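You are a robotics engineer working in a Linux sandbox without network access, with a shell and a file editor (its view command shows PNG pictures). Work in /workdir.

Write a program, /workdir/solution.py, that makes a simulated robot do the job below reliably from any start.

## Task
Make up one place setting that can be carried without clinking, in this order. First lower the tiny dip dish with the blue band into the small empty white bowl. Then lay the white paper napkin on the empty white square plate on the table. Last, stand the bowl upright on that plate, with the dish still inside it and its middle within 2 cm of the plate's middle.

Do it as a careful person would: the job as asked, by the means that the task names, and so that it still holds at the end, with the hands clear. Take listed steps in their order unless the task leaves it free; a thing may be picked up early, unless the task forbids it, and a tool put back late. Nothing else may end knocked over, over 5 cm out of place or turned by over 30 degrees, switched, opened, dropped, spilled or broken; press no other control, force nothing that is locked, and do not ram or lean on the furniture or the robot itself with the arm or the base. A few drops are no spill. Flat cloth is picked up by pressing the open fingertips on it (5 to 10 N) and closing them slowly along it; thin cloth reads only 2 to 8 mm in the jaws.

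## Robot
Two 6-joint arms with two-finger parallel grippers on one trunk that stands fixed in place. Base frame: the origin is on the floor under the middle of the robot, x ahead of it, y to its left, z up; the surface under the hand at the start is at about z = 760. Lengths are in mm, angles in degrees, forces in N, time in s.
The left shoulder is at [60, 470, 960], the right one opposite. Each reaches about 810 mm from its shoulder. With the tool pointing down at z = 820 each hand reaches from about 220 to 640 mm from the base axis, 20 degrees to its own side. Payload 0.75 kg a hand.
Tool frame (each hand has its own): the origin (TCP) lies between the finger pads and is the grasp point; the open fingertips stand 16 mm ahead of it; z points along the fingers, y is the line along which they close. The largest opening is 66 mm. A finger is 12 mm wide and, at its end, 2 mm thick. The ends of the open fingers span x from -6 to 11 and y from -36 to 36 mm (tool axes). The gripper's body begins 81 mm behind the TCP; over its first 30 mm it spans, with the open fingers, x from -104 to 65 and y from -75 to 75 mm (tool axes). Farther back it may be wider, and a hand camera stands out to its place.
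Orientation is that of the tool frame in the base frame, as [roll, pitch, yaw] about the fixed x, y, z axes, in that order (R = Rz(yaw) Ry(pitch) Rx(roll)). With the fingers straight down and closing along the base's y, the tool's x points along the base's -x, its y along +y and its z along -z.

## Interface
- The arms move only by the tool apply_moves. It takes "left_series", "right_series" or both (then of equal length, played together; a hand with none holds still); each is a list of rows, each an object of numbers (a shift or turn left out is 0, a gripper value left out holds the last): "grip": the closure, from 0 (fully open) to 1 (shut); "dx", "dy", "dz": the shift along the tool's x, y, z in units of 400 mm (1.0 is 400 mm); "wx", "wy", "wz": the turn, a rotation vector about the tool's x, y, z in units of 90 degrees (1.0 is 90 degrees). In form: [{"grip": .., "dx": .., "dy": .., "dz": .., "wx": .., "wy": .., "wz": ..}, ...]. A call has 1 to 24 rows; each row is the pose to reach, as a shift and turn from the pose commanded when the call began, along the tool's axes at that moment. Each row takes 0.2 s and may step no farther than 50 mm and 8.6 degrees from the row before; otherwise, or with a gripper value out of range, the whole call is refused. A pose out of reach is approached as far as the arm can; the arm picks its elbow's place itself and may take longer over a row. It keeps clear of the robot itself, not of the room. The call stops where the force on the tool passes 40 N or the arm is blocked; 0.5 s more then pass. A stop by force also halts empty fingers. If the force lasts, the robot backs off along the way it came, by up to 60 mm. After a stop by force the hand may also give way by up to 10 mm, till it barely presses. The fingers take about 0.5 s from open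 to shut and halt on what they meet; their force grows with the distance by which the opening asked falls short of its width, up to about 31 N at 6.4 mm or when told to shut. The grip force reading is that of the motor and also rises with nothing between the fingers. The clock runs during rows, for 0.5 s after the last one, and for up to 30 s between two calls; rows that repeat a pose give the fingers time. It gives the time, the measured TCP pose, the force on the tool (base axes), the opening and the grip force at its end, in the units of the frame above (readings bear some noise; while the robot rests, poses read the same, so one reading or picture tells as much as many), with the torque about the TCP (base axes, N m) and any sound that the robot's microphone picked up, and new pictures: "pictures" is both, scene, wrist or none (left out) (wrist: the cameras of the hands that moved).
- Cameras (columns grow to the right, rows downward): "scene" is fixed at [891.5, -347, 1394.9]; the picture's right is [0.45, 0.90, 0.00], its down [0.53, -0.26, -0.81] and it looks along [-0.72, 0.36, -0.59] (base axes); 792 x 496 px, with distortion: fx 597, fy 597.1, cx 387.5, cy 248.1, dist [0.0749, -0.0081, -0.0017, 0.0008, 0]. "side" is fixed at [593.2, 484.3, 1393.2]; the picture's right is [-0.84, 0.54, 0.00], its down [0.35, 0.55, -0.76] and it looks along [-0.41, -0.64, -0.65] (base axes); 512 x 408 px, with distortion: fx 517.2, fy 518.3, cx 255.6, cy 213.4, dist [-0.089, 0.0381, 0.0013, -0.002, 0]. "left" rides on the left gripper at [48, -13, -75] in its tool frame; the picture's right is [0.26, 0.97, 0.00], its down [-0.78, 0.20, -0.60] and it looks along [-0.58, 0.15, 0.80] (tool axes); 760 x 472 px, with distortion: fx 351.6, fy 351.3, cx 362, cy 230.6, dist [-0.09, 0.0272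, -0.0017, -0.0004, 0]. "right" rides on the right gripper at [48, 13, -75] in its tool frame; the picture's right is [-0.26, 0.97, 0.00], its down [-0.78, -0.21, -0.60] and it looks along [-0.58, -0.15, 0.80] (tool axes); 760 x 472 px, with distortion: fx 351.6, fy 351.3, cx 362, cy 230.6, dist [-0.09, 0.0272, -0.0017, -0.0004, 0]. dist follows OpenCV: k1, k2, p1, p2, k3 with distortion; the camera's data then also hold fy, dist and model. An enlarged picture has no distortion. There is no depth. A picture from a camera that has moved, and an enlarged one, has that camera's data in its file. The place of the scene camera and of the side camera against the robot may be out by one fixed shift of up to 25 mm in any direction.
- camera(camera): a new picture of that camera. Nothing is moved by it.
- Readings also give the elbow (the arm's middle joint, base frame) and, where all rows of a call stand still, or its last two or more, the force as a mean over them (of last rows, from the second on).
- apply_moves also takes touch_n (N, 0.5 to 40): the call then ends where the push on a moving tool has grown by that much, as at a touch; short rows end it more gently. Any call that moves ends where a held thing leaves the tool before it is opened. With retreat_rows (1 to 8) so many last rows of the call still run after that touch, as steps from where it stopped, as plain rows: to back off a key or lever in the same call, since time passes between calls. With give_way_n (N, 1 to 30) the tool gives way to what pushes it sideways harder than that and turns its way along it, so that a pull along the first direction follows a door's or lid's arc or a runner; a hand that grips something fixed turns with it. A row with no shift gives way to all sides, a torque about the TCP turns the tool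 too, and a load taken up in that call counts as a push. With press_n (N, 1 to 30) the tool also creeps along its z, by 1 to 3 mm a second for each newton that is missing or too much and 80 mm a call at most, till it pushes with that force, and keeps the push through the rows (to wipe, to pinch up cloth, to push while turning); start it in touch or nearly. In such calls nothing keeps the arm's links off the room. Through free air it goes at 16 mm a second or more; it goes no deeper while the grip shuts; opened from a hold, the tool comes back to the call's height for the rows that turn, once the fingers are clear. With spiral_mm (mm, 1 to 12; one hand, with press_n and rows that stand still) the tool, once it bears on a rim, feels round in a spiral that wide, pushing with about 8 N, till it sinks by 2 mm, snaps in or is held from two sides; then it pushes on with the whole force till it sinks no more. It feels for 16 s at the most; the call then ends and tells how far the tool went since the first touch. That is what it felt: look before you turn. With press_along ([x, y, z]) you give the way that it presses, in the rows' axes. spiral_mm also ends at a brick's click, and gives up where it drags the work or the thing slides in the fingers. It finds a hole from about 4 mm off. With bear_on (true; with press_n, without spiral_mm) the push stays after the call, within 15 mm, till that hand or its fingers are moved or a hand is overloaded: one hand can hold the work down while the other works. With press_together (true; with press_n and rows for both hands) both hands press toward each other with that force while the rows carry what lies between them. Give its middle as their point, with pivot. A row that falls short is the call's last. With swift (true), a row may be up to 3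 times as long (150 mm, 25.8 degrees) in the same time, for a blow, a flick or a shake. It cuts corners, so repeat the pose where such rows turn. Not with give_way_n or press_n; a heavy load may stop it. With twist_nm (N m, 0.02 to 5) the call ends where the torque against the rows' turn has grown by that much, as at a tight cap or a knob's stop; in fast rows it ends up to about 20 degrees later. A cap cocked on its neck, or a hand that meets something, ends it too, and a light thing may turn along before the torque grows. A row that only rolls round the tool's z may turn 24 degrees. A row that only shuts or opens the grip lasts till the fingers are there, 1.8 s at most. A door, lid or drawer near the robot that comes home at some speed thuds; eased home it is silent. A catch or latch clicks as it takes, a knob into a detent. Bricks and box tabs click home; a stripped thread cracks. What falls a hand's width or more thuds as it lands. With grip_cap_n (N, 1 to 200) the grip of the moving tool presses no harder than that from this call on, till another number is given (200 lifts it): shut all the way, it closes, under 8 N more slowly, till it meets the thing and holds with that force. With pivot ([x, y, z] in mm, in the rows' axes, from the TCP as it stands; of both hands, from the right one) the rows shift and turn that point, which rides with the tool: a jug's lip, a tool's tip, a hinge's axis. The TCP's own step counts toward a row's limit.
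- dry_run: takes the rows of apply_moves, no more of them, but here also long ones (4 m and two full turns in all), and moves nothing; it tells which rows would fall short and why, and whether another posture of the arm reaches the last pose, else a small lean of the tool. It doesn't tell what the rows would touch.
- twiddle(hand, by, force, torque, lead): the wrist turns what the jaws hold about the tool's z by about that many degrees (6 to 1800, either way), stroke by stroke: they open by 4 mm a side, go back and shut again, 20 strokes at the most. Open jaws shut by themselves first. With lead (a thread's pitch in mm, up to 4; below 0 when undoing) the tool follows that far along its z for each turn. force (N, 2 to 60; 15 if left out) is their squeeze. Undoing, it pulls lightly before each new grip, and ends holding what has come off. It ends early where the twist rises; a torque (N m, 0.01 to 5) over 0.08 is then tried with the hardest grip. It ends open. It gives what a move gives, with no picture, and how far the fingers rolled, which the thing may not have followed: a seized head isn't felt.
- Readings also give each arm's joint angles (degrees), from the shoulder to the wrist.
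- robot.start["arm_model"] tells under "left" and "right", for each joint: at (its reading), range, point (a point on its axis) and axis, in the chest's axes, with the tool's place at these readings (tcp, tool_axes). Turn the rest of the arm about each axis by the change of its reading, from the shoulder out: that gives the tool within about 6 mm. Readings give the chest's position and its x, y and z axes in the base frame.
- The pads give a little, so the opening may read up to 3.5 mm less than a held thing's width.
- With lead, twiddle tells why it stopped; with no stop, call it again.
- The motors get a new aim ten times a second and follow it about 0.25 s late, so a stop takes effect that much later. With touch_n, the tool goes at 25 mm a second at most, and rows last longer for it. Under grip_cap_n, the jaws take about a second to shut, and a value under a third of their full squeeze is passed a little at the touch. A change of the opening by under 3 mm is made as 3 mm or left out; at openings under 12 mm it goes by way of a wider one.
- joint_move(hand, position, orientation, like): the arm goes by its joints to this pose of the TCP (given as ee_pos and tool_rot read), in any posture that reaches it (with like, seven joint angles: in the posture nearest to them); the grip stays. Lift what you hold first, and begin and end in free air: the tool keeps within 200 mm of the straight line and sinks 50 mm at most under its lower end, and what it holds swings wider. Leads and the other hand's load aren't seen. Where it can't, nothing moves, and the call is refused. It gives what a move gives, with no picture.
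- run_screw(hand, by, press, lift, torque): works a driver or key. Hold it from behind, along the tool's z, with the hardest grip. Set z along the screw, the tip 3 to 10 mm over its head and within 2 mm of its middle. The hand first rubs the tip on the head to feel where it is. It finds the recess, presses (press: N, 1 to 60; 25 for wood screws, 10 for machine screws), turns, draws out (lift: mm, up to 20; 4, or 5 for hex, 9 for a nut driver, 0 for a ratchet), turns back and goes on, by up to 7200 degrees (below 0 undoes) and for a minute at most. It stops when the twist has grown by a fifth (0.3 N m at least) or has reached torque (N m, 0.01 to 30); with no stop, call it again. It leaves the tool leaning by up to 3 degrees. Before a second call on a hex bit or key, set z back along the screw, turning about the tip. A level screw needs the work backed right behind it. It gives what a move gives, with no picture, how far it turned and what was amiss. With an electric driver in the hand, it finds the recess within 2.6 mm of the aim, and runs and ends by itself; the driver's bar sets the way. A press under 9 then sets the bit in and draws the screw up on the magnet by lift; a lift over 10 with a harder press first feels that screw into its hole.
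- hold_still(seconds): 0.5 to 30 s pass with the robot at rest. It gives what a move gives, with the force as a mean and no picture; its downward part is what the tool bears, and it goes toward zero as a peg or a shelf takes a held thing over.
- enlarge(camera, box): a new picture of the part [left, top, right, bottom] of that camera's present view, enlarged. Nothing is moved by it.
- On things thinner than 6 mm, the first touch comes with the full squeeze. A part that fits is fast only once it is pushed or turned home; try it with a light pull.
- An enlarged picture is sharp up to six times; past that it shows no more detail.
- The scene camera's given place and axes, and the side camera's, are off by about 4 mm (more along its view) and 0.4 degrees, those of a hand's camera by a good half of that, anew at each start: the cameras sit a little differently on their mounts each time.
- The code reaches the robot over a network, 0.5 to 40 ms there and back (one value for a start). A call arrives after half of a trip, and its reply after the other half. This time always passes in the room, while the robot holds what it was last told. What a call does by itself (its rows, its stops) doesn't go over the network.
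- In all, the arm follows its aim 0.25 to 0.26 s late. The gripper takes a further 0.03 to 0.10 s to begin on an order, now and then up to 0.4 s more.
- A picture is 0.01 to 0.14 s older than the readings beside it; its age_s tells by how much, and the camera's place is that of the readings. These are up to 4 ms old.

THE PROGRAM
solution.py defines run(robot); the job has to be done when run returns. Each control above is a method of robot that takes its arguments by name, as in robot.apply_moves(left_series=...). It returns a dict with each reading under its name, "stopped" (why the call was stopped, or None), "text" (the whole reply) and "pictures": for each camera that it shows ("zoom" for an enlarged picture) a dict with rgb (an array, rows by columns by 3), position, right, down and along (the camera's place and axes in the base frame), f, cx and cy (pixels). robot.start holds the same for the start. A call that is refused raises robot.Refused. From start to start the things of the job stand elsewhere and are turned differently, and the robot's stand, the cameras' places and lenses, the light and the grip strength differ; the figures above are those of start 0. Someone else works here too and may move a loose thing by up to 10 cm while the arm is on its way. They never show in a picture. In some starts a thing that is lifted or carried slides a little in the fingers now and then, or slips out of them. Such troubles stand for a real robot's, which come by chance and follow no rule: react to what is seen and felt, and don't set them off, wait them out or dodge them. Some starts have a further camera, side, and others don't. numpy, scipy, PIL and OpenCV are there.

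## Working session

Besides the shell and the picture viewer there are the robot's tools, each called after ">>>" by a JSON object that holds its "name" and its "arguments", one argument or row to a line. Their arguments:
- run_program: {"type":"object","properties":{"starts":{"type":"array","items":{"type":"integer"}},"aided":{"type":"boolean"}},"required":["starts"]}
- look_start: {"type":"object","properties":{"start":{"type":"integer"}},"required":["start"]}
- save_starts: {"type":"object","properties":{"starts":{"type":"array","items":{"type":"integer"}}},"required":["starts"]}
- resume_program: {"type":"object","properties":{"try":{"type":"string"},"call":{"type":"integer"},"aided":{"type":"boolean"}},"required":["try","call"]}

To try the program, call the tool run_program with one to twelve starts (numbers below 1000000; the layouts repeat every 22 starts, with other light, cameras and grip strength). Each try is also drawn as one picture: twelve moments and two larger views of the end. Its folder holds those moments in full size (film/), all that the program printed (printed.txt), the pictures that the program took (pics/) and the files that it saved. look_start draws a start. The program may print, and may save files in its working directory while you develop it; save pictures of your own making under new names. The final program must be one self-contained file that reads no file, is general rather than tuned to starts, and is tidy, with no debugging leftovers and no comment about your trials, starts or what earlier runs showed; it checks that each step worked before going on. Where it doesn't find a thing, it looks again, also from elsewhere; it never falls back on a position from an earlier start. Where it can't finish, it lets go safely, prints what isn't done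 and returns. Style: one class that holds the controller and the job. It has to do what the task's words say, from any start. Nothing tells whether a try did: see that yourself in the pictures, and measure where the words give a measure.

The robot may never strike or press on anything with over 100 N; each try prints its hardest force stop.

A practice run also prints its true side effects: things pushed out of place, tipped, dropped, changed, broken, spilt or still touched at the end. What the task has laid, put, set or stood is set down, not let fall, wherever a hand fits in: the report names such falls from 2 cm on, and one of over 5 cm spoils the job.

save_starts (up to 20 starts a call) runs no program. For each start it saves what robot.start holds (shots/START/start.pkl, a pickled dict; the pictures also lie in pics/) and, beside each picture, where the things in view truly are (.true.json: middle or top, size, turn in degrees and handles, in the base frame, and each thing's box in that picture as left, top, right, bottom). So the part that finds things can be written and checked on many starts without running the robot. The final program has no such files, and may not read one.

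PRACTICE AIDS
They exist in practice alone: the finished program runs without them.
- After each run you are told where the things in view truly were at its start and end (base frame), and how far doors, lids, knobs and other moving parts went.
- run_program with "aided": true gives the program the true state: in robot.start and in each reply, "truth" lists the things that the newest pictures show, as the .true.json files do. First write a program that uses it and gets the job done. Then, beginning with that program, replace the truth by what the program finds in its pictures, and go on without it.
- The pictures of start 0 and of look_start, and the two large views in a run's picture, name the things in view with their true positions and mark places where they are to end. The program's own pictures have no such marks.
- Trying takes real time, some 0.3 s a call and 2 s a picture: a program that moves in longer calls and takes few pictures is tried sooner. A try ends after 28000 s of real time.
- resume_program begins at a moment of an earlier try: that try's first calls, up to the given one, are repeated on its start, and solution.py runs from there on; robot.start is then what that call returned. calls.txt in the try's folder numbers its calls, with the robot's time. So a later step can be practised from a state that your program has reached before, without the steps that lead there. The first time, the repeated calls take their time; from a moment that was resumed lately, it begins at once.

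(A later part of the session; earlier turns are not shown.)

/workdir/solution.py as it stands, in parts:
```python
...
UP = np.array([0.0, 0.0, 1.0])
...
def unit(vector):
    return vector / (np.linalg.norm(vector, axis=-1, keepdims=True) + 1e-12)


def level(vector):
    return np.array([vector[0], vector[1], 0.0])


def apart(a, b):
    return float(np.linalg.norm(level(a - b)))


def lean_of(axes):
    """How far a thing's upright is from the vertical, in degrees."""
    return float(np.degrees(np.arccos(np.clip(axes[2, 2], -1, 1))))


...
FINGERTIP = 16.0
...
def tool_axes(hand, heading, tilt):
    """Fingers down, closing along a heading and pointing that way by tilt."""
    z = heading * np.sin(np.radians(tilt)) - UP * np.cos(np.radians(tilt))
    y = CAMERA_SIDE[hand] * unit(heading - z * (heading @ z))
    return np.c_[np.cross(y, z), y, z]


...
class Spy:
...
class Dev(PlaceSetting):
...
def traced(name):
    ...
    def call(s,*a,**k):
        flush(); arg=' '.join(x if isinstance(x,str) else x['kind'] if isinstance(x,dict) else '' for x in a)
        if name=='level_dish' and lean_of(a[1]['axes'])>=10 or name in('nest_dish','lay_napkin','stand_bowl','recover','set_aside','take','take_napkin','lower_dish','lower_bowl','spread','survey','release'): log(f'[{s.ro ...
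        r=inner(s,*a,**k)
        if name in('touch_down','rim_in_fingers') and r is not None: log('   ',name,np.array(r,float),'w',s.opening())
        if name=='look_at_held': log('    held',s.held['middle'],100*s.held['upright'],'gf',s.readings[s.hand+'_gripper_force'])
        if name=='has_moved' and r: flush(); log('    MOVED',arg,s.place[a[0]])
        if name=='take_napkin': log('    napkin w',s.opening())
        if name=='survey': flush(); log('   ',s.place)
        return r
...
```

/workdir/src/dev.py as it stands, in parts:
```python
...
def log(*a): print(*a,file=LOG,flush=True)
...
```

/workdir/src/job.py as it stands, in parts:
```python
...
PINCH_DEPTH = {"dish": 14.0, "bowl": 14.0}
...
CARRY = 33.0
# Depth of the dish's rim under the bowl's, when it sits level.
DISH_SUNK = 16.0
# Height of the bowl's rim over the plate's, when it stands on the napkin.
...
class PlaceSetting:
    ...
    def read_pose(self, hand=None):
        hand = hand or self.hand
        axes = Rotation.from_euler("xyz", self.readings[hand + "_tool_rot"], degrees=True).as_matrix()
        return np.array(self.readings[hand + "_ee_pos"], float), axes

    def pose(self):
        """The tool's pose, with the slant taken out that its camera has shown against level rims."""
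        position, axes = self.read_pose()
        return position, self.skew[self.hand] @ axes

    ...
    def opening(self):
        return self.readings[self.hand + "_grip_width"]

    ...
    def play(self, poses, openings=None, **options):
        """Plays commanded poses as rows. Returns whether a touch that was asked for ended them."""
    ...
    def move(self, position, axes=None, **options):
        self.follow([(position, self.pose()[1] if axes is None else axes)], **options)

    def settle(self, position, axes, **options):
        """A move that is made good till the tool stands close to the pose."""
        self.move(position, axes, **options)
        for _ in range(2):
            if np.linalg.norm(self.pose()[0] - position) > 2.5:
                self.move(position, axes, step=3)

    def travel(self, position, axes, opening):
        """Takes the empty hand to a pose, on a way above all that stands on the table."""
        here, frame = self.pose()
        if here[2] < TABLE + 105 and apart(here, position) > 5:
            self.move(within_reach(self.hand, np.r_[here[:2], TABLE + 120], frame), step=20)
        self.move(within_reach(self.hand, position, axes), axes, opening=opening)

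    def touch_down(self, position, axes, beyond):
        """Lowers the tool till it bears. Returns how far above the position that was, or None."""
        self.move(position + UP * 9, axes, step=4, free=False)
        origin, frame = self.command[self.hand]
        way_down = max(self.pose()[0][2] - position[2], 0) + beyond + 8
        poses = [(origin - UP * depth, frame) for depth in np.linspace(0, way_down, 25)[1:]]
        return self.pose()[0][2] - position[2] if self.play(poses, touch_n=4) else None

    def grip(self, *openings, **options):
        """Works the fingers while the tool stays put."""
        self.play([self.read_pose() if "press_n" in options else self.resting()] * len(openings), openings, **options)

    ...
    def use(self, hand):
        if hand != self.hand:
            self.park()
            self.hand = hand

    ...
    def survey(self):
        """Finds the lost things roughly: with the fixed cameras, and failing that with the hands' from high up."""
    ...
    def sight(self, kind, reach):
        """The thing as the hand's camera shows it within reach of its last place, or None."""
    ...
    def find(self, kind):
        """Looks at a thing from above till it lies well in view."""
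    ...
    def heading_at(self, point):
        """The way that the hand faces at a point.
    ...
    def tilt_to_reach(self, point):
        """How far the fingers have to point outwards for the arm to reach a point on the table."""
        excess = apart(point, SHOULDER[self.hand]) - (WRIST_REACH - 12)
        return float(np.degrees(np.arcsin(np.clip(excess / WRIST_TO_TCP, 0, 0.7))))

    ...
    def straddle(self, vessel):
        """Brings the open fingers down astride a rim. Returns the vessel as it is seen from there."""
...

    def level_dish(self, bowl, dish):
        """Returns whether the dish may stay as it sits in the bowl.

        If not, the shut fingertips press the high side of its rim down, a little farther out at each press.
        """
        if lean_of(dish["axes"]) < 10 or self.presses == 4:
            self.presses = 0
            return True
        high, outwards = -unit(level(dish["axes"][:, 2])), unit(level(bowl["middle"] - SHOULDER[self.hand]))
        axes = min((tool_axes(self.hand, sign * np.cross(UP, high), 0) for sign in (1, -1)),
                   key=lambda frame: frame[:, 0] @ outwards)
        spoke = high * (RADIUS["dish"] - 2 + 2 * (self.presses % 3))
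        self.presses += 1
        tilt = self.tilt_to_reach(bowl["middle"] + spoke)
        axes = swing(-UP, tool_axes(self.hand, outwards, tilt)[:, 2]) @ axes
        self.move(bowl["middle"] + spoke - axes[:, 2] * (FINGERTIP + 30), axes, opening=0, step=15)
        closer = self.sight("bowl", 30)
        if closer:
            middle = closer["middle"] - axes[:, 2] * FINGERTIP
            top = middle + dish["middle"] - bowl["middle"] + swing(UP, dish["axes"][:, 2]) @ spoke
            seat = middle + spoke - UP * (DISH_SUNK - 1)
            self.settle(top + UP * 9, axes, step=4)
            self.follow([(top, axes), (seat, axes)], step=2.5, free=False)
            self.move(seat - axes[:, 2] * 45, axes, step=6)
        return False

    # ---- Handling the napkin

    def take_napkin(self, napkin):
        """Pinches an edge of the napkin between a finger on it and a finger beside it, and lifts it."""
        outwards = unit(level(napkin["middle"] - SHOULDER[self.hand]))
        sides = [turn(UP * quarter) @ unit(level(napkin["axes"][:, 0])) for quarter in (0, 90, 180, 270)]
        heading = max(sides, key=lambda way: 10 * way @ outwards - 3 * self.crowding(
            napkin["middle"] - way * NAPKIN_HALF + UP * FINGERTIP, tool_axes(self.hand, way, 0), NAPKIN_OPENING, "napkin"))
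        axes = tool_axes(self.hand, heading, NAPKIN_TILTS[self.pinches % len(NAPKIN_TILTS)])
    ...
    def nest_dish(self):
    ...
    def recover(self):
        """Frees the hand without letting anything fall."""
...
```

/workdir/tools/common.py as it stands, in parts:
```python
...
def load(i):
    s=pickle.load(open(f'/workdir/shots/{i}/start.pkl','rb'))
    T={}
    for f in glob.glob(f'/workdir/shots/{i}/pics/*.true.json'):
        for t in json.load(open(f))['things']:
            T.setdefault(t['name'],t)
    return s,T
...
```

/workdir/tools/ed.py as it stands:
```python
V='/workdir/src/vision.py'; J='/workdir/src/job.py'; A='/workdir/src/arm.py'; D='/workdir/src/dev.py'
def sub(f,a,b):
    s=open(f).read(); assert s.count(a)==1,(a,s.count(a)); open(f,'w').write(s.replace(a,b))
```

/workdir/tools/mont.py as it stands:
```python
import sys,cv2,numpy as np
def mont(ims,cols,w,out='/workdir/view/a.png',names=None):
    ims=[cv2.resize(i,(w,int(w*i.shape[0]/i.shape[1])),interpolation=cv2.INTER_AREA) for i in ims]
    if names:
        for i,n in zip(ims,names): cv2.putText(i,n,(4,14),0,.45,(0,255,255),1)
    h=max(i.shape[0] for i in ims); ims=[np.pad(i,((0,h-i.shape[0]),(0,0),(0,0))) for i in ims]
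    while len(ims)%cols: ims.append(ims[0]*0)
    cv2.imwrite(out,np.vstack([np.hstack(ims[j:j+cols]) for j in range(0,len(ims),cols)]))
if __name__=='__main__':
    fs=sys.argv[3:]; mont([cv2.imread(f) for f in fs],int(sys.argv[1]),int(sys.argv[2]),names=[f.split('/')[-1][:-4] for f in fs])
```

```bash
cd /workdir && tools/lg runs/025_start12/log.txt | sed -n '/level_dish/,$p' | head -70; ls runs/025_start12 | head -100 | tr '\n' ' '; ls runs/025_start12/film
```

```text
[35 t56] left level_dish bowl dish
 27_l_bowl b0.00 s0.66 v0.40 [374.8 116.3 796.1] lean 0.9 T:bowl [374 119 788] tilt 0
[37 t62] left nest_dish 
 28_l_bowl b0.75 s0.75 v0.88 [372.9 114.7 812.8] lean 0.8 T:bowl [374 119 788] tilt 0
 29_l_dish b0.00 s0.93 v1.00 [370.3 116.6 802.2] lean 18.6 T:dish [368 120 789] tilt 19
[40 t66] left level_dish bowl dish
 30_l_bowl b0.10 s0.57 v0.39 [374.5 116.7 797.9] lean 0.8 T:bowl [374 119 788] tilt 0
[42 t71] left nest_dish 
 31_l_bowl b0.74 s0.74 v0.90 [372.4 115.8 811.6] lean 0.3 T:bowl [374 119 788] tilt 0
 32_l_dish b0.00 s0.91 v1.00 [370.9 116.6 802.4] lean 18.3 T:dish [368 120 789] tilt 19
[45 t76] left level_dish bowl dish
 33_l_bowl b0.08 s0.56 v0.39 [374.3 116.7 797.8] lean 1.0 T:bowl [374 119 788] tilt 0
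[47 t81] left nest_dish 
 34_l_bowl b0.77 s0.77 v0.89 [372.5 115.8 812.2] lean 0.1 T:bowl [374 119 788] tilt 0
 35_l_dish b0.00 s0.94 v1.00 [370.7 117.1 802.6] lean 18.5 T:dish [368 120 789] tilt 19
[50 t85] left level_dish bowl dish
 36_l_bowl b0.27 s0.62 v0.40 [373.8 116.6 799.7] lean 0.9 T:bowl [374 119 788] tilt 0
[52 t90] left nest_dish 
 37_l_bowl b0.74 s0.74 v0.89 [372.2 115.7 812.5] lean 0.3 T:bowl [374 119 788] tilt 0
 38_l_dish b0.00 s0.91 v1.00 [371. 116.4 803.1] lean 18.1 T:dish [368 120 789] tilt 19
[55 t95] left level_dish bowl dish
[55 t95] left lay_napkin 
 39_r_plate b0.85 s0.85 v0.84 [419.2 -26.2 786.7] lean 4.2 T:plate [420 -50 770] tilt 0
 40_scene_plate b0.96 s0.96 v1.00 [430.8 -56.7 778.9] lean 0.1 T:plate [420 -50 770] tilt 0
 41_side_plate b0.81 s0.81 v1.00 [424.5 -62.5 783.5] lean 0.2 T:plate [420 -50 770] tilt 0
 42_r_napkin b0.73 s0.74 v0.83 [434. -237.3 759.5] lean 0.0 T:[440 -240 761] top 764.0 open 1.0
[62 t104] right take_napkin napkin
 43_r_napkin b0.58 s0.77 v0.77 [430.1 -229.8 760.9] lean 0.0 T:[440 -240 761] top 764.0 open 1.0
 touch_down -3.6485200620352316 w 31.9
 napkin w 1.0
 44_scene_plate b0.96 s0.96 v1.00 [430.9 -56.6 779. ] lean 0.1 T:plate [420 -50 770] tilt 0
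[71 t124] right 
 45_scene_plate b0.93 s0.93 v1.00 [430.7 -56.7 778.7] lean 0.1 T:plate [420 -50 770] tilt 0
 46_scene_plate b0.75 s0.75 v1.00 [430.6 -56.7 778.6] lean 0.1 T:plate [420 -50 770] tilt 0
 touch_down -2.9002446686437224 w 1.0
[80 t144] right lay_napkin 
 paper [5. -25.5 -10.4] size 0.36 T:[427 -83 773] top 799.0 open 0.49 T:plate [420 -50 770] tilt 0
 47_r_plate b0.85 s0.85 v0.90 [408.3 -30.3 781.2] lean 0.2 T:plate [420 -50 770] tilt 0
[83 t148] right stand_bowl 
 48_l_plate b0.94 s0.94 v0.84 [412.4 -54.9 779.7] lean 0.2 T:plate [420 -50 770] tilt 0
 49_l_bowl b0.20 s0.20 v0.74 [422.6 -48.9 819.3] lean 1.0 T:bowl [374 119 788] tilt 0
 50_scene_plate b0.96 s0.96 v1.00 [430.7 -56.7 778.9] lean 0.1 T:plate [420 -50 770] tilt 0
 51_side_plate b0.65 s0.65 v1.00 [423.3 -60.9 781.7] lean 0.3 T:plate [420 -50 770] tilt 0
 52_l_bowl b0.74 s0.74 v0.88 [372.1 118.2 813.1] lean 0.3 T:bowl [374 119 788] tilt 0
 53_l_dish b0.00 s0.93 v1.00 [371.1 118.4 803. ] lean 17.8 T:dish [368 120 789] tilt 19
[90 t158] left take bowl
 54_l_dish b0.00 s0.93 v1.00 [371.1 118.4 803. ] lean 17.8 T:dish [368 120 789] tilt 19
 55_l_bowl b0.74 s0.74 v0.70 [376.1 122.4 812.1] lean 2.9 T:bowl [374 119 788] tilt 0
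 56_l_bowl b0.00 s0.73 v0.67 [375.8 124. 812.4] lean 0.1 T:bowl [374 119 788] tilt 0
 rim_in_fingers [1.4 14.4] w 21.1
 57_l_bowl b0.00 s0.81 v0.54 [370.8 120.5 854. ] lean 1.1 T:bowl [368 118 827] tilt 3
 rim_in_fingers [0.8 20.8] w 3.4
 held [6.1 52. 6.8] [0.1 22.7 -97.4] gf 33.0
 58_scene_plate b0.87 s0.87 v1.00 [430.6 -56.7 778.7] lean 0.1 T:plate [420 -50 770] tilt 0
[99 t171] left lower_bowl 
 59_l_bowl b0.00 s0.84 v0.52 [408.7 -53. 854.6] lean 1.4 T:bowl [410 -51 821] tilt 3
 rim_in_fingers [0.5 23.4] w 3.4
 held [5.3 50.8 4.6] [1.9 23.1 -97.3] gf 33.3
 60_scene_plate b0.85 s0.85 v1.00 [430.8 -56.7 778.9] lean 0.1 T:plate [420 -50 770] tilt 0
 61_l_plate b0.00 s0.18 v0.09 [420.6 -56.7 775. ] lean 0.0 T:plate [420 -50 770] tilt 0
 touch_down 7.441951731273889 w 3.4
 62_scene_plate b0.82 s0.82 v1.00 [430.9 -56.7 779. ] lean 0.1 T:plate [420 -50 770] tilt 0
[106 t183] left release 
[108 t187] left stand_bowl 
 63_r_plate b0.75 s0.75 v0.86 [408.2 -28. 780. ] lean 0.1 T:plate [420 -50 770] tilt 0
 64_r_bowl b0.58 s0.58 v0.76 [419.4 -34.6 823.1] lean 0.7 T:bowl [429 -59 797] tilt 1
 65_r_dish b0.00 s0.84 v0.77 [418.7 -35.3 808.3] lean 2.5 T:dish [429 -59 795] tilt 1
END [True, True, True] 198.2 real 411
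FINAL T:dish [429 -59 795] tilt 1 T:bowl [429 -59 797] tilt 1 T:plate [420 -50 770] tilt 0 T:[435 -88 772] top 789.0 open 0.48
01_scene_bowl.jpg 01_scene_bowl.pkl 02_side_bowl.jpg 02_side_bowl.pkl 03_scene_dish.jpg 03_scene_dish.pkl 04_side_dish.jpg 04_side_dish.pkl 05_scene_napkin.jpg 05_scene_napkin.pkl 06_side_napkin.jpg 06_side_napkin.pkl 07_scene_plate.jpg 07_scene_plate.pkl 08_side_plate.jpg 08_side_plate.pkl 09_l_bowl.jpg 09_l_bowl.pkl 10_l_dish.jpg 10_l_dish.pkl 11_scene_bowl.jpg 11_scene_bowl.pkl 12_side_bowl.jpg 12_side_bowl.pkl 13_l_dish.jpg 13_l_dish.pkl 14_l_dish.jpg 14_l_dish.pkl 15_l_dish.jpg 15_l_dish.pkl 16_l_dish.jpg 16_l_dish.pkl 17_scene_bowl.jpg 17_scene_bowl.pkl 18_l_dish.jpg 18_l_dish.pkl 19_scene_bowl.jpg 19_scene_bowl.pkl 20_side_bowl.jpg 20_side_bowl.pkl 21_l_dish.jpg 21_l_dish.pkl 22_l_bowl.jpg 22_l_bowl.pkl 23_l_dish.jpg 23_l_dish.pkl 24_l_bowl.jpg 24_l_bowl.pkl 25_l_bowl.jpg 25_l_bowl.pkl 26_l_dish.jpg 26_l_dish.pkl 27_l_bowl.jpg 27_l_bowl.pkl 28_l_bowl.jpg 28_l_bowl.pkl 29_l_dish.jpg 29_l_dish.pkl 30_l_bowl.jpg 30_l_bowl.pkl 31_l_bowl.jpg 31_l_bowl.pkl 32_l_dish.jpg 32_l_dish.pkl 33_l_bowl.jpg 33_l_bowl.pkl 34_l_bowl.jpg 34_l_bowl.pkl 35_l_dish.jpg 35_l_dish.pkl 36_l_bowl.jpg 36_l_bowl.pkl 37_l_bowl.jpg 37_l_bowl.pkl 38_l_dish.jpg 38_l_dish.pkl 39_r_plate.jpg 39_r_plate.pkl 40_scene_plate.jpg 40_scene_plate.pkl 41_side_plate.jpg 41_side_plate.pkl 42_r_napkin.jpg 42_r_napkin.pkl 43_r_napkin.jpg 43_r_napkin.pkl 44_scene_plate.jpg 44_scene_plate.pkl 45_scene_plate.jpg 45_scene_plate.pkl 46_scene_plate.jpg 46_scene_plate.pkl 47_r_plate.jpg 47_r_plate.pkl 48_l_plate.jpg 48_l_plate.pkl 49_l_bowl.jpg 49_l_bowl.pkl 50_scene_plate.jpg 50_scene_plate.pkl 00_0s.png
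01_26s.png
02_38s.png
03_42s.png
04_62s.png
05_90s.png
06_109s.png
07_128s.png
08_151s.png
09_163s.png
10_183s.png
11_205s.png
```

```bash
cd /workdir && cat > tools/slosh.py <<'E'
import sys,glob,pickle,re,numpy as np
np.set_printoptions(precision=0,suppress=True,linewidth=200)
for d in sorted(glob.glob('runs/0[12]*')):
    fs=sorted(glob.glob(d+'/[0-9]*_[lr]_bowl.pkl'),key=lambda f:int(f.split('/')[-1].split('_')[0]))
    try: L=open(d+'/log.txt').read().split('\n')
    except OSError: continue
    dep={}
    for i,l in enumerate(L):
        if 'rim_in_fingers' in l:
            m=re.match(r'\s*(\d+)_',L[i-1])
            if m: dep[int(m.group(1))]=re.findall(r'[\d.]+',l)[:3]
    prev=None
    for f in fs:
        n=int(f.split('/')[-1].split('_')[0])
        if n not in dep: continue
        p=pickle.load(open(f,'rb')); t=p['truth']
        if 'dip dish' not in t or 'small bowl' not in t: continue
        di,b=t['dip dish'],t['small bowl']; rel=np.array(di['centre'])-b['centre']
        if np.linalg.norm(rel[:2])>20: continue
        h=p['things'][0]['middle']-p['pose'][0]; h[2]=0; h/=np.linalg.norm(h)
        s='d%s a%s w%s t%s rel(%.0f,%.0f)'%(dep[n][1],dep[n][0],dep[n][2],di.get('tilt'),rel@h,rel@np.cross([0,0,1],h))
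        if p['opening']>10: print('\n',d[5:],p['hand'][0],s,end=' ')
        else: print('|',s,'b%s'%b.get('tilt'),end=' ')
E
python3 tools/slosh.py
```

```text
 014_start0 r d17.6 a1.3 w24.1 t5 rel(1,1) 
 014_start0 r d19.6 a2.4 w24.5 t8 rel(2,1) 
 014_start0 r d22.4 a2.9 w24.5 t13 rel(3,3) | d11.9 a1.3 w3.2 t14 rel(3,-2) b4 | d6.2 a0.8 w3.2 t13 rel(3,-2) b3 | d11.6 a1.3 w3.2 t10 rel(3,-2) b5 | d8.9 a0.2 w3.2 t12 rel(4,-2) b4 | d11.7 a1.3 w3.2 t12 rel(4,-2) b4 
 014_start0 r d8.2 a4.3 w24.5 t14 rel(4,-2) 
 014_start0 r d11.1 a3.9 w24.5 t14 rel(4,-2) 
 014_start0 r d9.5 a4.1 w24.5 t14 rel(4,-2) | d9. a0.8 w2.5 t2 rel(0,0) b1 | d5.5 a0.5 w2.5 t1 rel(0,0) b1 
 014_start14 r d9.2 a0.3 w23.8 t13 rel(-0,-4) | d10.2 a0.8 w3.6 t4 rel(-1,-1) b5 | d11.9 a0.8 w3.6 t4 rel(-0,-1) b4 
 017_start0 r d9.9 a4.2 w21.1 t4 rel(1,2) | d16.6 a1.6 w4.0 t4 rel(1,-1) b1 | d16.9 a1.1 w3.6 t5 rel(-1,-1) b4 
 017_start14 r d11.7 a0.9 w20.9 t19 rel(-1,-5) | d14.6 a2.4 w3.6 t29 rel(8,-4) b2 | d17.1 a1.7 w3.6 t28 rel(8,-4) b2 
 020_start1 r d13.1 a2.8 w20.5 t6 rel(3,-0) | d9.3 a1.1 w2.5 t2 rel(1,-0) b1 | d9.2 a1.6 w2.5 t1 rel(1,-1) b3 
 020_start17 r d13.4 a1.8 w20.5 t0 rel(0,0) | d16.9 a1. w2.7 t1 rel(0,0) b1 | d18.4 a1.1 w2.7 t2 rel(0,0) b2 
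 020_start4 r d11.6 a0.4 w21.1 t3 rel(-0,-1) | d17.7 a0.5 w4.0 t1 rel(1,-1) b2 | d24.6 a0.5 w4.0 t2 rel(0,-1) b1 
 020_start5 r d13.3 a3.1 w21.1 t3 rel(1,-0) | d18. a0.5 w2.5 t2 rel(0,0) b2 | d19. a0.3 w2.5 t1 rel(0,0) b1 
 020_start5 r d13.6 a3. w21.3 t0 rel(0,0) | d18.1 a0.9 w2.5 t1 rel(1,1) b0 | d15.1 a0.3 w2.5 t2 rel(0,0) b1 
 021_start2 l d11.5 a2.4 w21.2 t8 rel(-1,-2) | d14.9 a0.2 w3.6 t1 rel(0,0) b1 
 021_start2 r d9.9 a1.2 w20.5 t1 rel(-1,-0) | d17.1 a1.1 w2.5 t1 rel(0,0) b1 | d7.2 a1.2 w2.5 t1 rel(0,0) b1 
 021_start3 r d13.3 a2.9 w21.1 t1 rel(0,0) | d17. a0.9 w2.6 t1 rel(0,0) b2 | d16.9 a1.2 w2.6 t1 rel(0,0) b0 
 021_start5 r d11.1 a3.3 w21.4 t1 rel(0,0) | d15.4 a0.2 w3.9 t1 rel(0,0) b1 | d21.6 a0.7 w3.9 t1 rel(0,0) b1 
 021_start6 r d12.6 a0.4 w20.9 t8 rel(2,2) | d15. a2.1 w2.5 t1 rel(0,0) b0 | d12. a0.5 w2.5 t1 rel(0,1) b1 
 021_start7 r d9.6 a1.7 w20.5 t13 rel(-1,4) | d9.8 a0.6 w2.7 t29 rel(9,-0) b0 | d9.8 a1.4 w2.7 t29 rel(9,-2) b2 
 021_start8 r d11.7 a1.8 w21.2 t1 rel(0,0) 
 021_start8 r d9.3 a3.4 w21.2 t1 rel(0,0) | d8.8 a0.6 w2.8 t1 rel(0,0) b1 | d5.2 a0.7 w2.5 t4 rel(0,0) b4 
 025_start10 r d12.5 a0.9 w20.7 t1 rel(0,0) | d14.8 a2.1 w2.7 t0 rel(0,0) b1 | d8.7 a0.8 w2.7 t0 rel(0,0) b0 
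 025_start11 r d14.7 a1.2 w21.2 t2 rel(0,1) | d16.3 a0.8 w3.4 t2 rel(0,0) b2 | d14.2 a1. w2.8 t1 rel(0,0) b1 
 025_start12 l d14.4 a1.4 w21.1 t18 rel(1,6) | d20.8 a0.8 w3.4 t3 rel(0,0) b3 | d23.4 a0.5 w3.4 t3 rel(0,0) b3 
 025_start13 r d12.1 a3.8 w20.6 t2 rel(-1,1) | d15.7 a0.4 w2.4 t0 rel(0,0) b0 | d15.8 a0.7 w2.4 t1 rel(0,0) b1 
 025_start15 r d10.9 a1.3 w20.6 t0 rel(0,0) | d13.1 a0.7 w3.8 t0 rel(0,0) b0 | d14.8 a0.3 w3.8 t2 rel(0,0) b2 
 025_start6 r d13.9 a1.1 w21.2 t1 rel(1,-1) | d11.7 a0.4 w2.5 t29 rel(9,0) b0 | d16.1 a1.2 w2.5 t28 rel(10,-1) b0 
 025_start7 r d15.2 a3.7 w20.9 t10 rel(4,-0) | d14.8 a0.6 w2.7 t8 rel(2,0) b1 | d14.9 a0.4 w2.7 t8 rel(3,-0) b0 
 025_start9 r d11.2 a1.4 w21.2 t15 rel(0,4) | d12.4 a0.8 w2.5 t15 rel(1,4) b0 | d13.5 a1.6 w2.5 t16 rel(1,4) b1 
```

```bash
cd /workdir && cat > tools/relstat.py <<'E'
import sys,glob,pickle,re,numpy as np
np.set_printoptions(precision=0,suppress=True,linewidth=200)
for d in sorted(sum([glob.glob(a) for a in sys.argv[1:]],[])):
    try: L=open(d+'/log.txt').read().split('\n')
    except OSError: continue
    for i,l in enumerate(L):
        if ' release' in l:
            pre=[m.group(1) for x in L[max(0,i-8):i] for m in [re.match(r'\s*(\d+_[lr]_dish)',x)] if m]
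            post=[m.group(1) for x in L[i:i+5] for m in [re.match(r'\s*(\d+_[lr]_dish)',x)] if m]
            if not pre or not post: continue
            rif=[x for x in L[max(0,i-8):i] if 'rim_in' in x]
            a=pickle.load(open(d+'/'+pre[-1]+'.pkl','rb')); b=pickle.load(open(d+'/'+post[0]+'.pkl','rb'))
            h=a['things'][0]['middle']-a['pose'][0]; h[2]=0; h/=np.linalg.norm(h); s=np.cross([0,0,1],h)
            def rel(p):
                t=p['truth']; r=np.array(t['dip dish']['centre'])-t['small bowl']['centre']; return '(%.0f,%.0f,%.0f) t%s bt%s'%(r@h,r@s,r[2],t['dip dish'].get('tilt'),t['small bowl'].get('tilt'))
            try: print(d[5:],a['hand'][0],re.sub(r'\s+',' ',rif[-1])[16:],'pre',rel(a),'post',rel(b),'bowl moved',np.array(b['truth']['small bowl']['centre'])-a['truth']['small bowl']['centre'])
            except Exception as e: print(d,e)
E
python3 tools/relstat.py 'runs/01[7-9]*' 'runs/02*'; cat src/exp_rel.py
```

```text
017_start0 l [1.3 8.7] w 2.2 pre (-4,-0,22) t12 bt0 post (-2,1,-1) t4 bt0 bowl moved [-1.  3.  0.]
017_start14 r [ 0.2 10.7] w 3.2 pre (3,1,13) t8 bt0 post (-5,-1,1) t18 bt0 bowl moved [ 1. -1.  0.]
018_start8 l [0.3 2.9] w 2.5 pre (175,2,13) t0 bt0 post (104,65,-13) t0 bt0 bowl moved [-1.  0.  0.]
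020_start1 r [ 0.4 15. ] w 7.7 pre (6,2,22) t1 bt1 post (-3,2,1) t16 bt0 bowl moved [ 1.  0. -1.]
020_start17 r [1.4 9.7] w 2.9 pre (5,-1,19) t1 bt0 post (0,0,-2) t0 bt0 bowl moved [-3. -4. -1.]
020_start4 r [ 0.4 11.7] w 3.1 pre (6,-0,18) t1 bt1 post (-0,-1,-1) t3 bt0 bowl moved [ 2.  5. -1.]
020_start5 r [ 0.7 16.5] w 2.1 pre (2,-1,24) t2 bt0 post (-3,3,1) t14 bt0 bowl moved [-3.  2.  0.]
021_start2 l [ 1.9 15.3] w 2.9 pre (4,-1,24) t1 bt0 post (-2,0,1) t8 bt0 bowl moved [ 2. -6.  0.]
021_start3 r [1.2 8.3] w 3.1 pre (1,5,20) t2 bt0 post (0,0,-2) t1 bt0 bowl moved [-1. -2.  0.]
021_start5 r [ 0.5 12. ] w 2.2 pre (1,2,24) t1 bt0 post (0,0,-2) t1 bt0 bowl moved [-2.  0.  0.]
021_start6 r [1.4 3.4] w 3.2 pre (5,-5,16) t5 bt3 post (-10,-142,-13) t0 bt0 bowl moved [ 2.  0. -2.]
021_start6 r [1.9 8.8] w 8.3 pre (-0,-3,28) t3 bt0 post (-9,3,3) t28 bt0 bowl moved [-5. -3.  0.]
021_start7 r [ 2.8 10.6] w 9.1 pre (4,0,16) t13 bt0 post (-9,3,3) t29 bt0 bowl moved [ 0.  3. -1.]
021_start8 l [1.5 6. ] w 1.9 pre (-1,-1,26) t2 bt0 post (0,0,0) t1 bt0 bowl moved [-1.  0.  0.]
025_start10 l [ 2.6 13.1] w 2.0 pre (4,1,17) t1 bt0 post (0,0,-2) t1 bt0 bowl moved [ 1. -1.  0.]
025_start11 r [1.5 8.2] w 2.0 pre (2,-2,21) t2 bt0 post (0,1,0) t2 bt0 bowl moved [-2. -1.  0.]
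025_start12 l [ 0.8 12.6] w 3.5 pre (5,1,20) t1 bt0 post (-6,1,1) t19 bt0 bowl moved [ 1. -1.  0.]
025_start13 r [ 0.2 12.2] w 2.4 pre (4,2,18) t3 bt1 post (-1,1,-1) t2 bt0 bowl moved [-2.  2. -1.]
025_start15 l [4.2 5.1] w 2.4 pre (2,-0,26) t1 bt0 post (0,0,-2) t0 bt0 bowl moved [0. 0. 0.]
025_start6 r [2.5 4.5] w 3.5 pre (9,-5,21) t8 bt5 post (1,-1,-2) t1 bt0 bowl moved [ 3.  3. -2.]
025_start7 r [ 4.8 16.6] w 8.9 pre (9,-3,28) t2 bt2 post (4,-0,0) t10 bt0 bowl moved [ 1.  6. -1.]
025_start9 l [ 2.6 11. ] w 3.2 pre (5,1,21) t1 bt0 post (-4,-0,1) t15 bt0 bowl moved [5. 0. 0.]

SETS={'A':(10,4,10.5,(6,6,10,10,10)),'B':(4,4,8.5,(7,7,7,7)),'C':(0,4,6,(7,7,7,7)),'D':(-3,3,3,(8,8,8,8))}
def lower_dish(self):
    lean,far,deep,opens=SETS[PICK]
    bowl, here = self.place["bowl"], self.held_place()
    over = bowl + UP * (HEIGHT["dish"] + 15)
    self.carry(np.r_[self.held_place()[:2], over[2]], over, lean=lean)
    def tr(tag):
        self.robot.camera(camera=self.hand); T=self.robot.truth; d,b=T['dip dish'],T['small bowl']; h=unit(level(bowl-SHOULDER[self.hand])); e=np.array(d['centre'])-b['centre']
        log('##',PICK,tag,'far %.0f side %.0f z %.0f tilt %s bowl'%(e@h,e@np.cross(UP,h),e[2],d.get('tilt')),b['centre'],b.get('tilt'))
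    for height, reach in ((15, 25), (0, 5)):
        seen = glimpse(self.look_at_held(), "bowl", bowl, np.eye(3), reach)
        if seen is None: return False
        self.place["bowl"] = bowl = seen["middle"]
        seat = bowl + unit(level(bowl - SHOULDER[self.hand])) * far - UP * deep
        if height:
            self.carry(seat + UP * 45, seat + UP * height, lean=lean, step=6)
    tr('above')
    position, axes = self.holding(seat, lean)
    self.move(position, axes, step=3, free=False); tr('down ')
    self.held=None; self.grip(*opens); tr('open ')
    position, axes = self.pose()
    self.move(position - axes[:, 2] * 34, step=5, free=False); tr('out  ')
    return True
Dev.lower_dish=lower_dish
def run(robot):
    global PICK
    x=[t for t in robot.start['truth'] if t['name']=='small bowl'][0]['centre']
    PICK=ORDER[int(x[0])%len(ORDER)]
    s=CUR[0]=Dev(Spy(robot)); s.lost={'dish','bowl'}; s.survey()
    for _ in range(3):
        try:
            s.hand_for('dish','bowl'); s.find('bowl'); s.mark('bowl'); s.take(s.find('dish')); s.has_moved('bowl'); s.lower_dish(); break
        except RuntimeError: s.recover()
    s.use('left'); s.travel(np.array([250,330,1150.]),tool_axes('left',np.array([0,-1.,0]),0),66); s.move(np.array([250,330,1200.]),tool_axes('left',np.array([1.,0,0]),75))
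```

```bash
cd /workdir && python3 tools/mont.py 2 700 runs/025_start12/27_l_bowl.jpg runs/025_start12/26_l_dish.jpg runs/025_start6/58_r_bowl.jpg runs/025_start6/48_r_bowl.jpg
```

```text
(no output)
```

View /workdir/view/a.png

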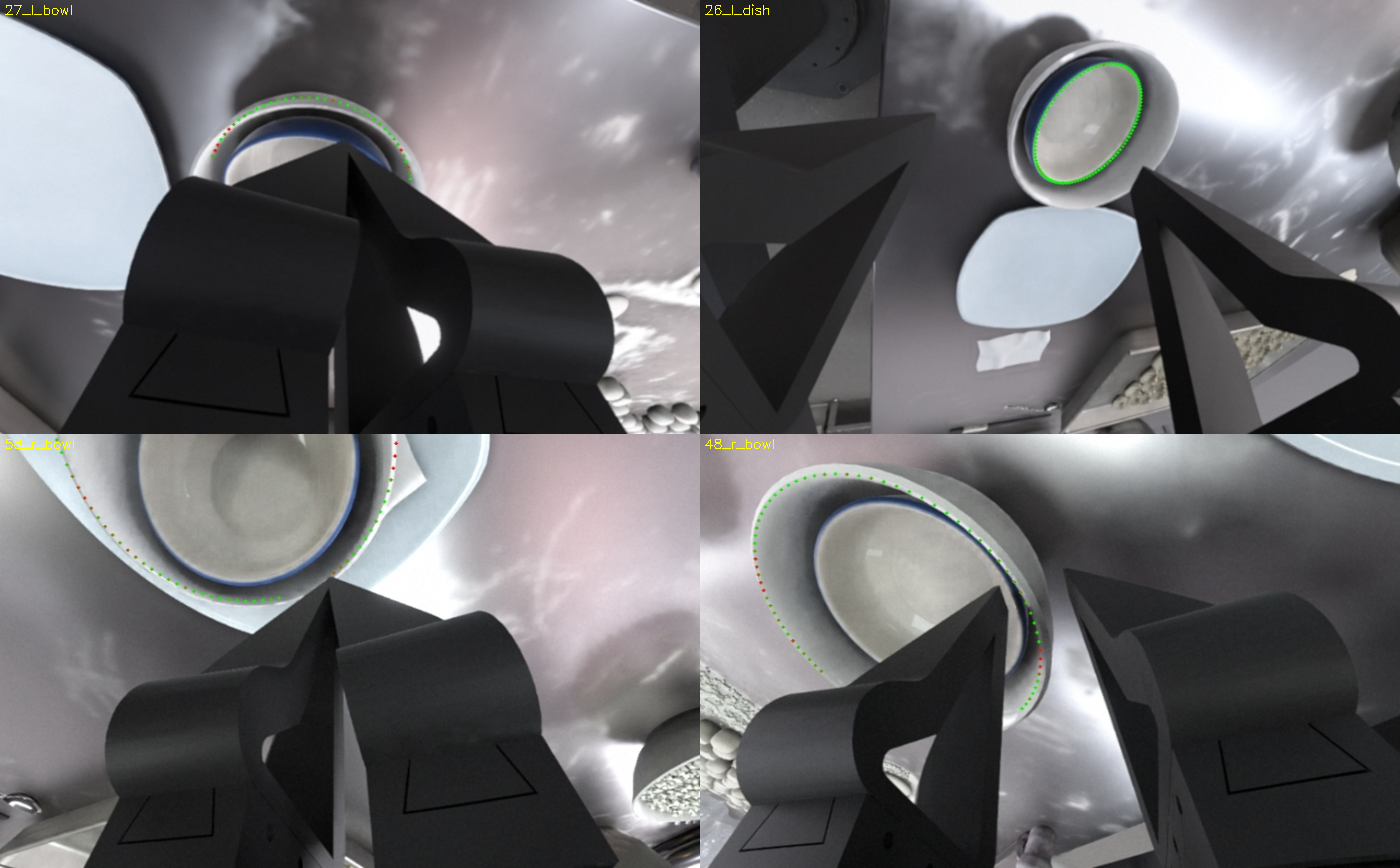

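```bash
cd /workdir && cp src/job.py src/job_v3.py && cat > /tmp/e.py <<'E'
exec(open('/workdir/tools/ed.py').read())
s=open(J).read()
a=s.index('    def level_dish(self'); b=s.index('    # ---- Handling the napkin')
s=s[:a]+'''    def level_dish(self, bowl, dish):
        """Returns whether the dish may stay as it sits in the bowl.

        If not, the shut fingertips draw its floor to the bowl's middle; a push there cannot tip the bowl.
        """
        if lean_of(dish["axes"]) < 8 or self.presses == 3:
            self.presses = 0
            return True
        self.presses += 1
        axes = tool_axes(self.hand, self.heading_at(bowl["middle"]), self.tilt_to_reach(bowl["middle"]))
        self.move(bowl["middle"] - axes[:, 2] * (FINGERTIP + 30), axes, step=15)
        closer = self.sight("bowl", 30)
        if closer:
            high, upright = -unit(level(dish["axes"][:, 2])), dish["axes"][:, 2]
            floor = closer["middle"] + dish["middle"] - bowl["middle"] - upright * DISH_DEPTH
            tips = floor + high * 4 - axes[:, 2] * FINGERTIP
            self.grip(0, 0)
            self.settle(tips - axes[:, 2] * 25, axes, step=8)
            if self.touch_down(tips, axes, 10) is not None:
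                origin, frame = self.read_pose()
                way = np.linspace(0, apart(floor, closer["middle"]) + 4, 10)
                self.play([(origin - high * length, frame) for length in way], press_n=2)
            self.move(self.pose()[0] - axes[:, 2] * 70, step=8, free=False)
        return False

'''+s[b:]
open(J,'w').write(s)
sub(J,'''DISH_SUNK = 16.0''','''DISH_DEPTH = 26.0''')
sub(J,'''# Depth of the dish's rim under the bowl's, when it sits level.''','''# Depth of the dish's floor under its rim.''')
sub(D,"lean_of(a[1]['axes'])>=10","lean_of(a[1]['axes'])>=8")
E
python3 /tmp/e.py; cat > src/exp_wipe.py <<'E'

PINCH_DEPTH['dish']=15.5
def run(robot):
    s=CUR[0]=Dev(Spy(robot)); s.lost={'dish','bowl','plate'}; s.survey()
    def tr(tag):
        s.robot.camera(camera=s.hand); T=s.robot.truth; d,b=T['dip dish'],T['small bowl']; h=s.heading_at(s.place['bowl']); e=np.array(d['centre'])-b['centre']
        log('##',tag,'(%.0f,%.0f,%.0f) t%s'%(e@h,e@np.cross(UP,h),e[2],d.get('tilt')),'bowl',np.array(b['centre']).astype(int),b.get('tilt'),'w',s.opening())
    def nest():
        for _ in range(7):
            try:
                if s.lost: s.survey()
                if s.nest_dish(): return True
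                if s.presses: tr('wiped')
            except RuntimeError: s.recover()
    x=int([t for t in robot.start['truth'] if t['name']=='small bowl'][0]['centre'][0])
    tilt=s.pinch_tilt
    for k in range(3):
        if not nest(): break
        v=(k+x)%3
        try:
            bowl=s.find('bowl'); s.pinch_tilt=lambda kind,m: tilt(kind,m)+4
            s.straddle(bowl); s.pinch_tilt=tilt
            tr('astride')
            if v==0: s.grip(16,12,8,0,0,0,0,0,0)
            if v==1: s.grip(0,0,0,0,grip_cap_n=4); s.grip(0,0,0,grip_cap_n=200)
            if v==2: s.grip(16,12.6,9.5,6.4,3.3,0.2,0.2,0.2,0,0,0)
            tr('shut C%d'%v)
            s.grip(*(s.opening()+np.array([5,8,11,11]))); p,a=s.pose(); s.move(p-a[:,2]*34,step=5,free=False)
        except RuntimeError: s.pinch_tilt=tilt; s.recover()
    nest()
    s.use('left'); s.travel(np.array([250,330,1150.]),tool_axes('left',np.array([0,-1.,0]),0),66); s.move(np.array([250,330,1200.]),tool_axes('left',np.array([1.,0,0]),75))
E
cat src/{vision,arm,job,dev,exp_wipe}.py > solution.py; python3 -m pyflakes solution.py
```

```text
python3.13: No module named pyflakes
```

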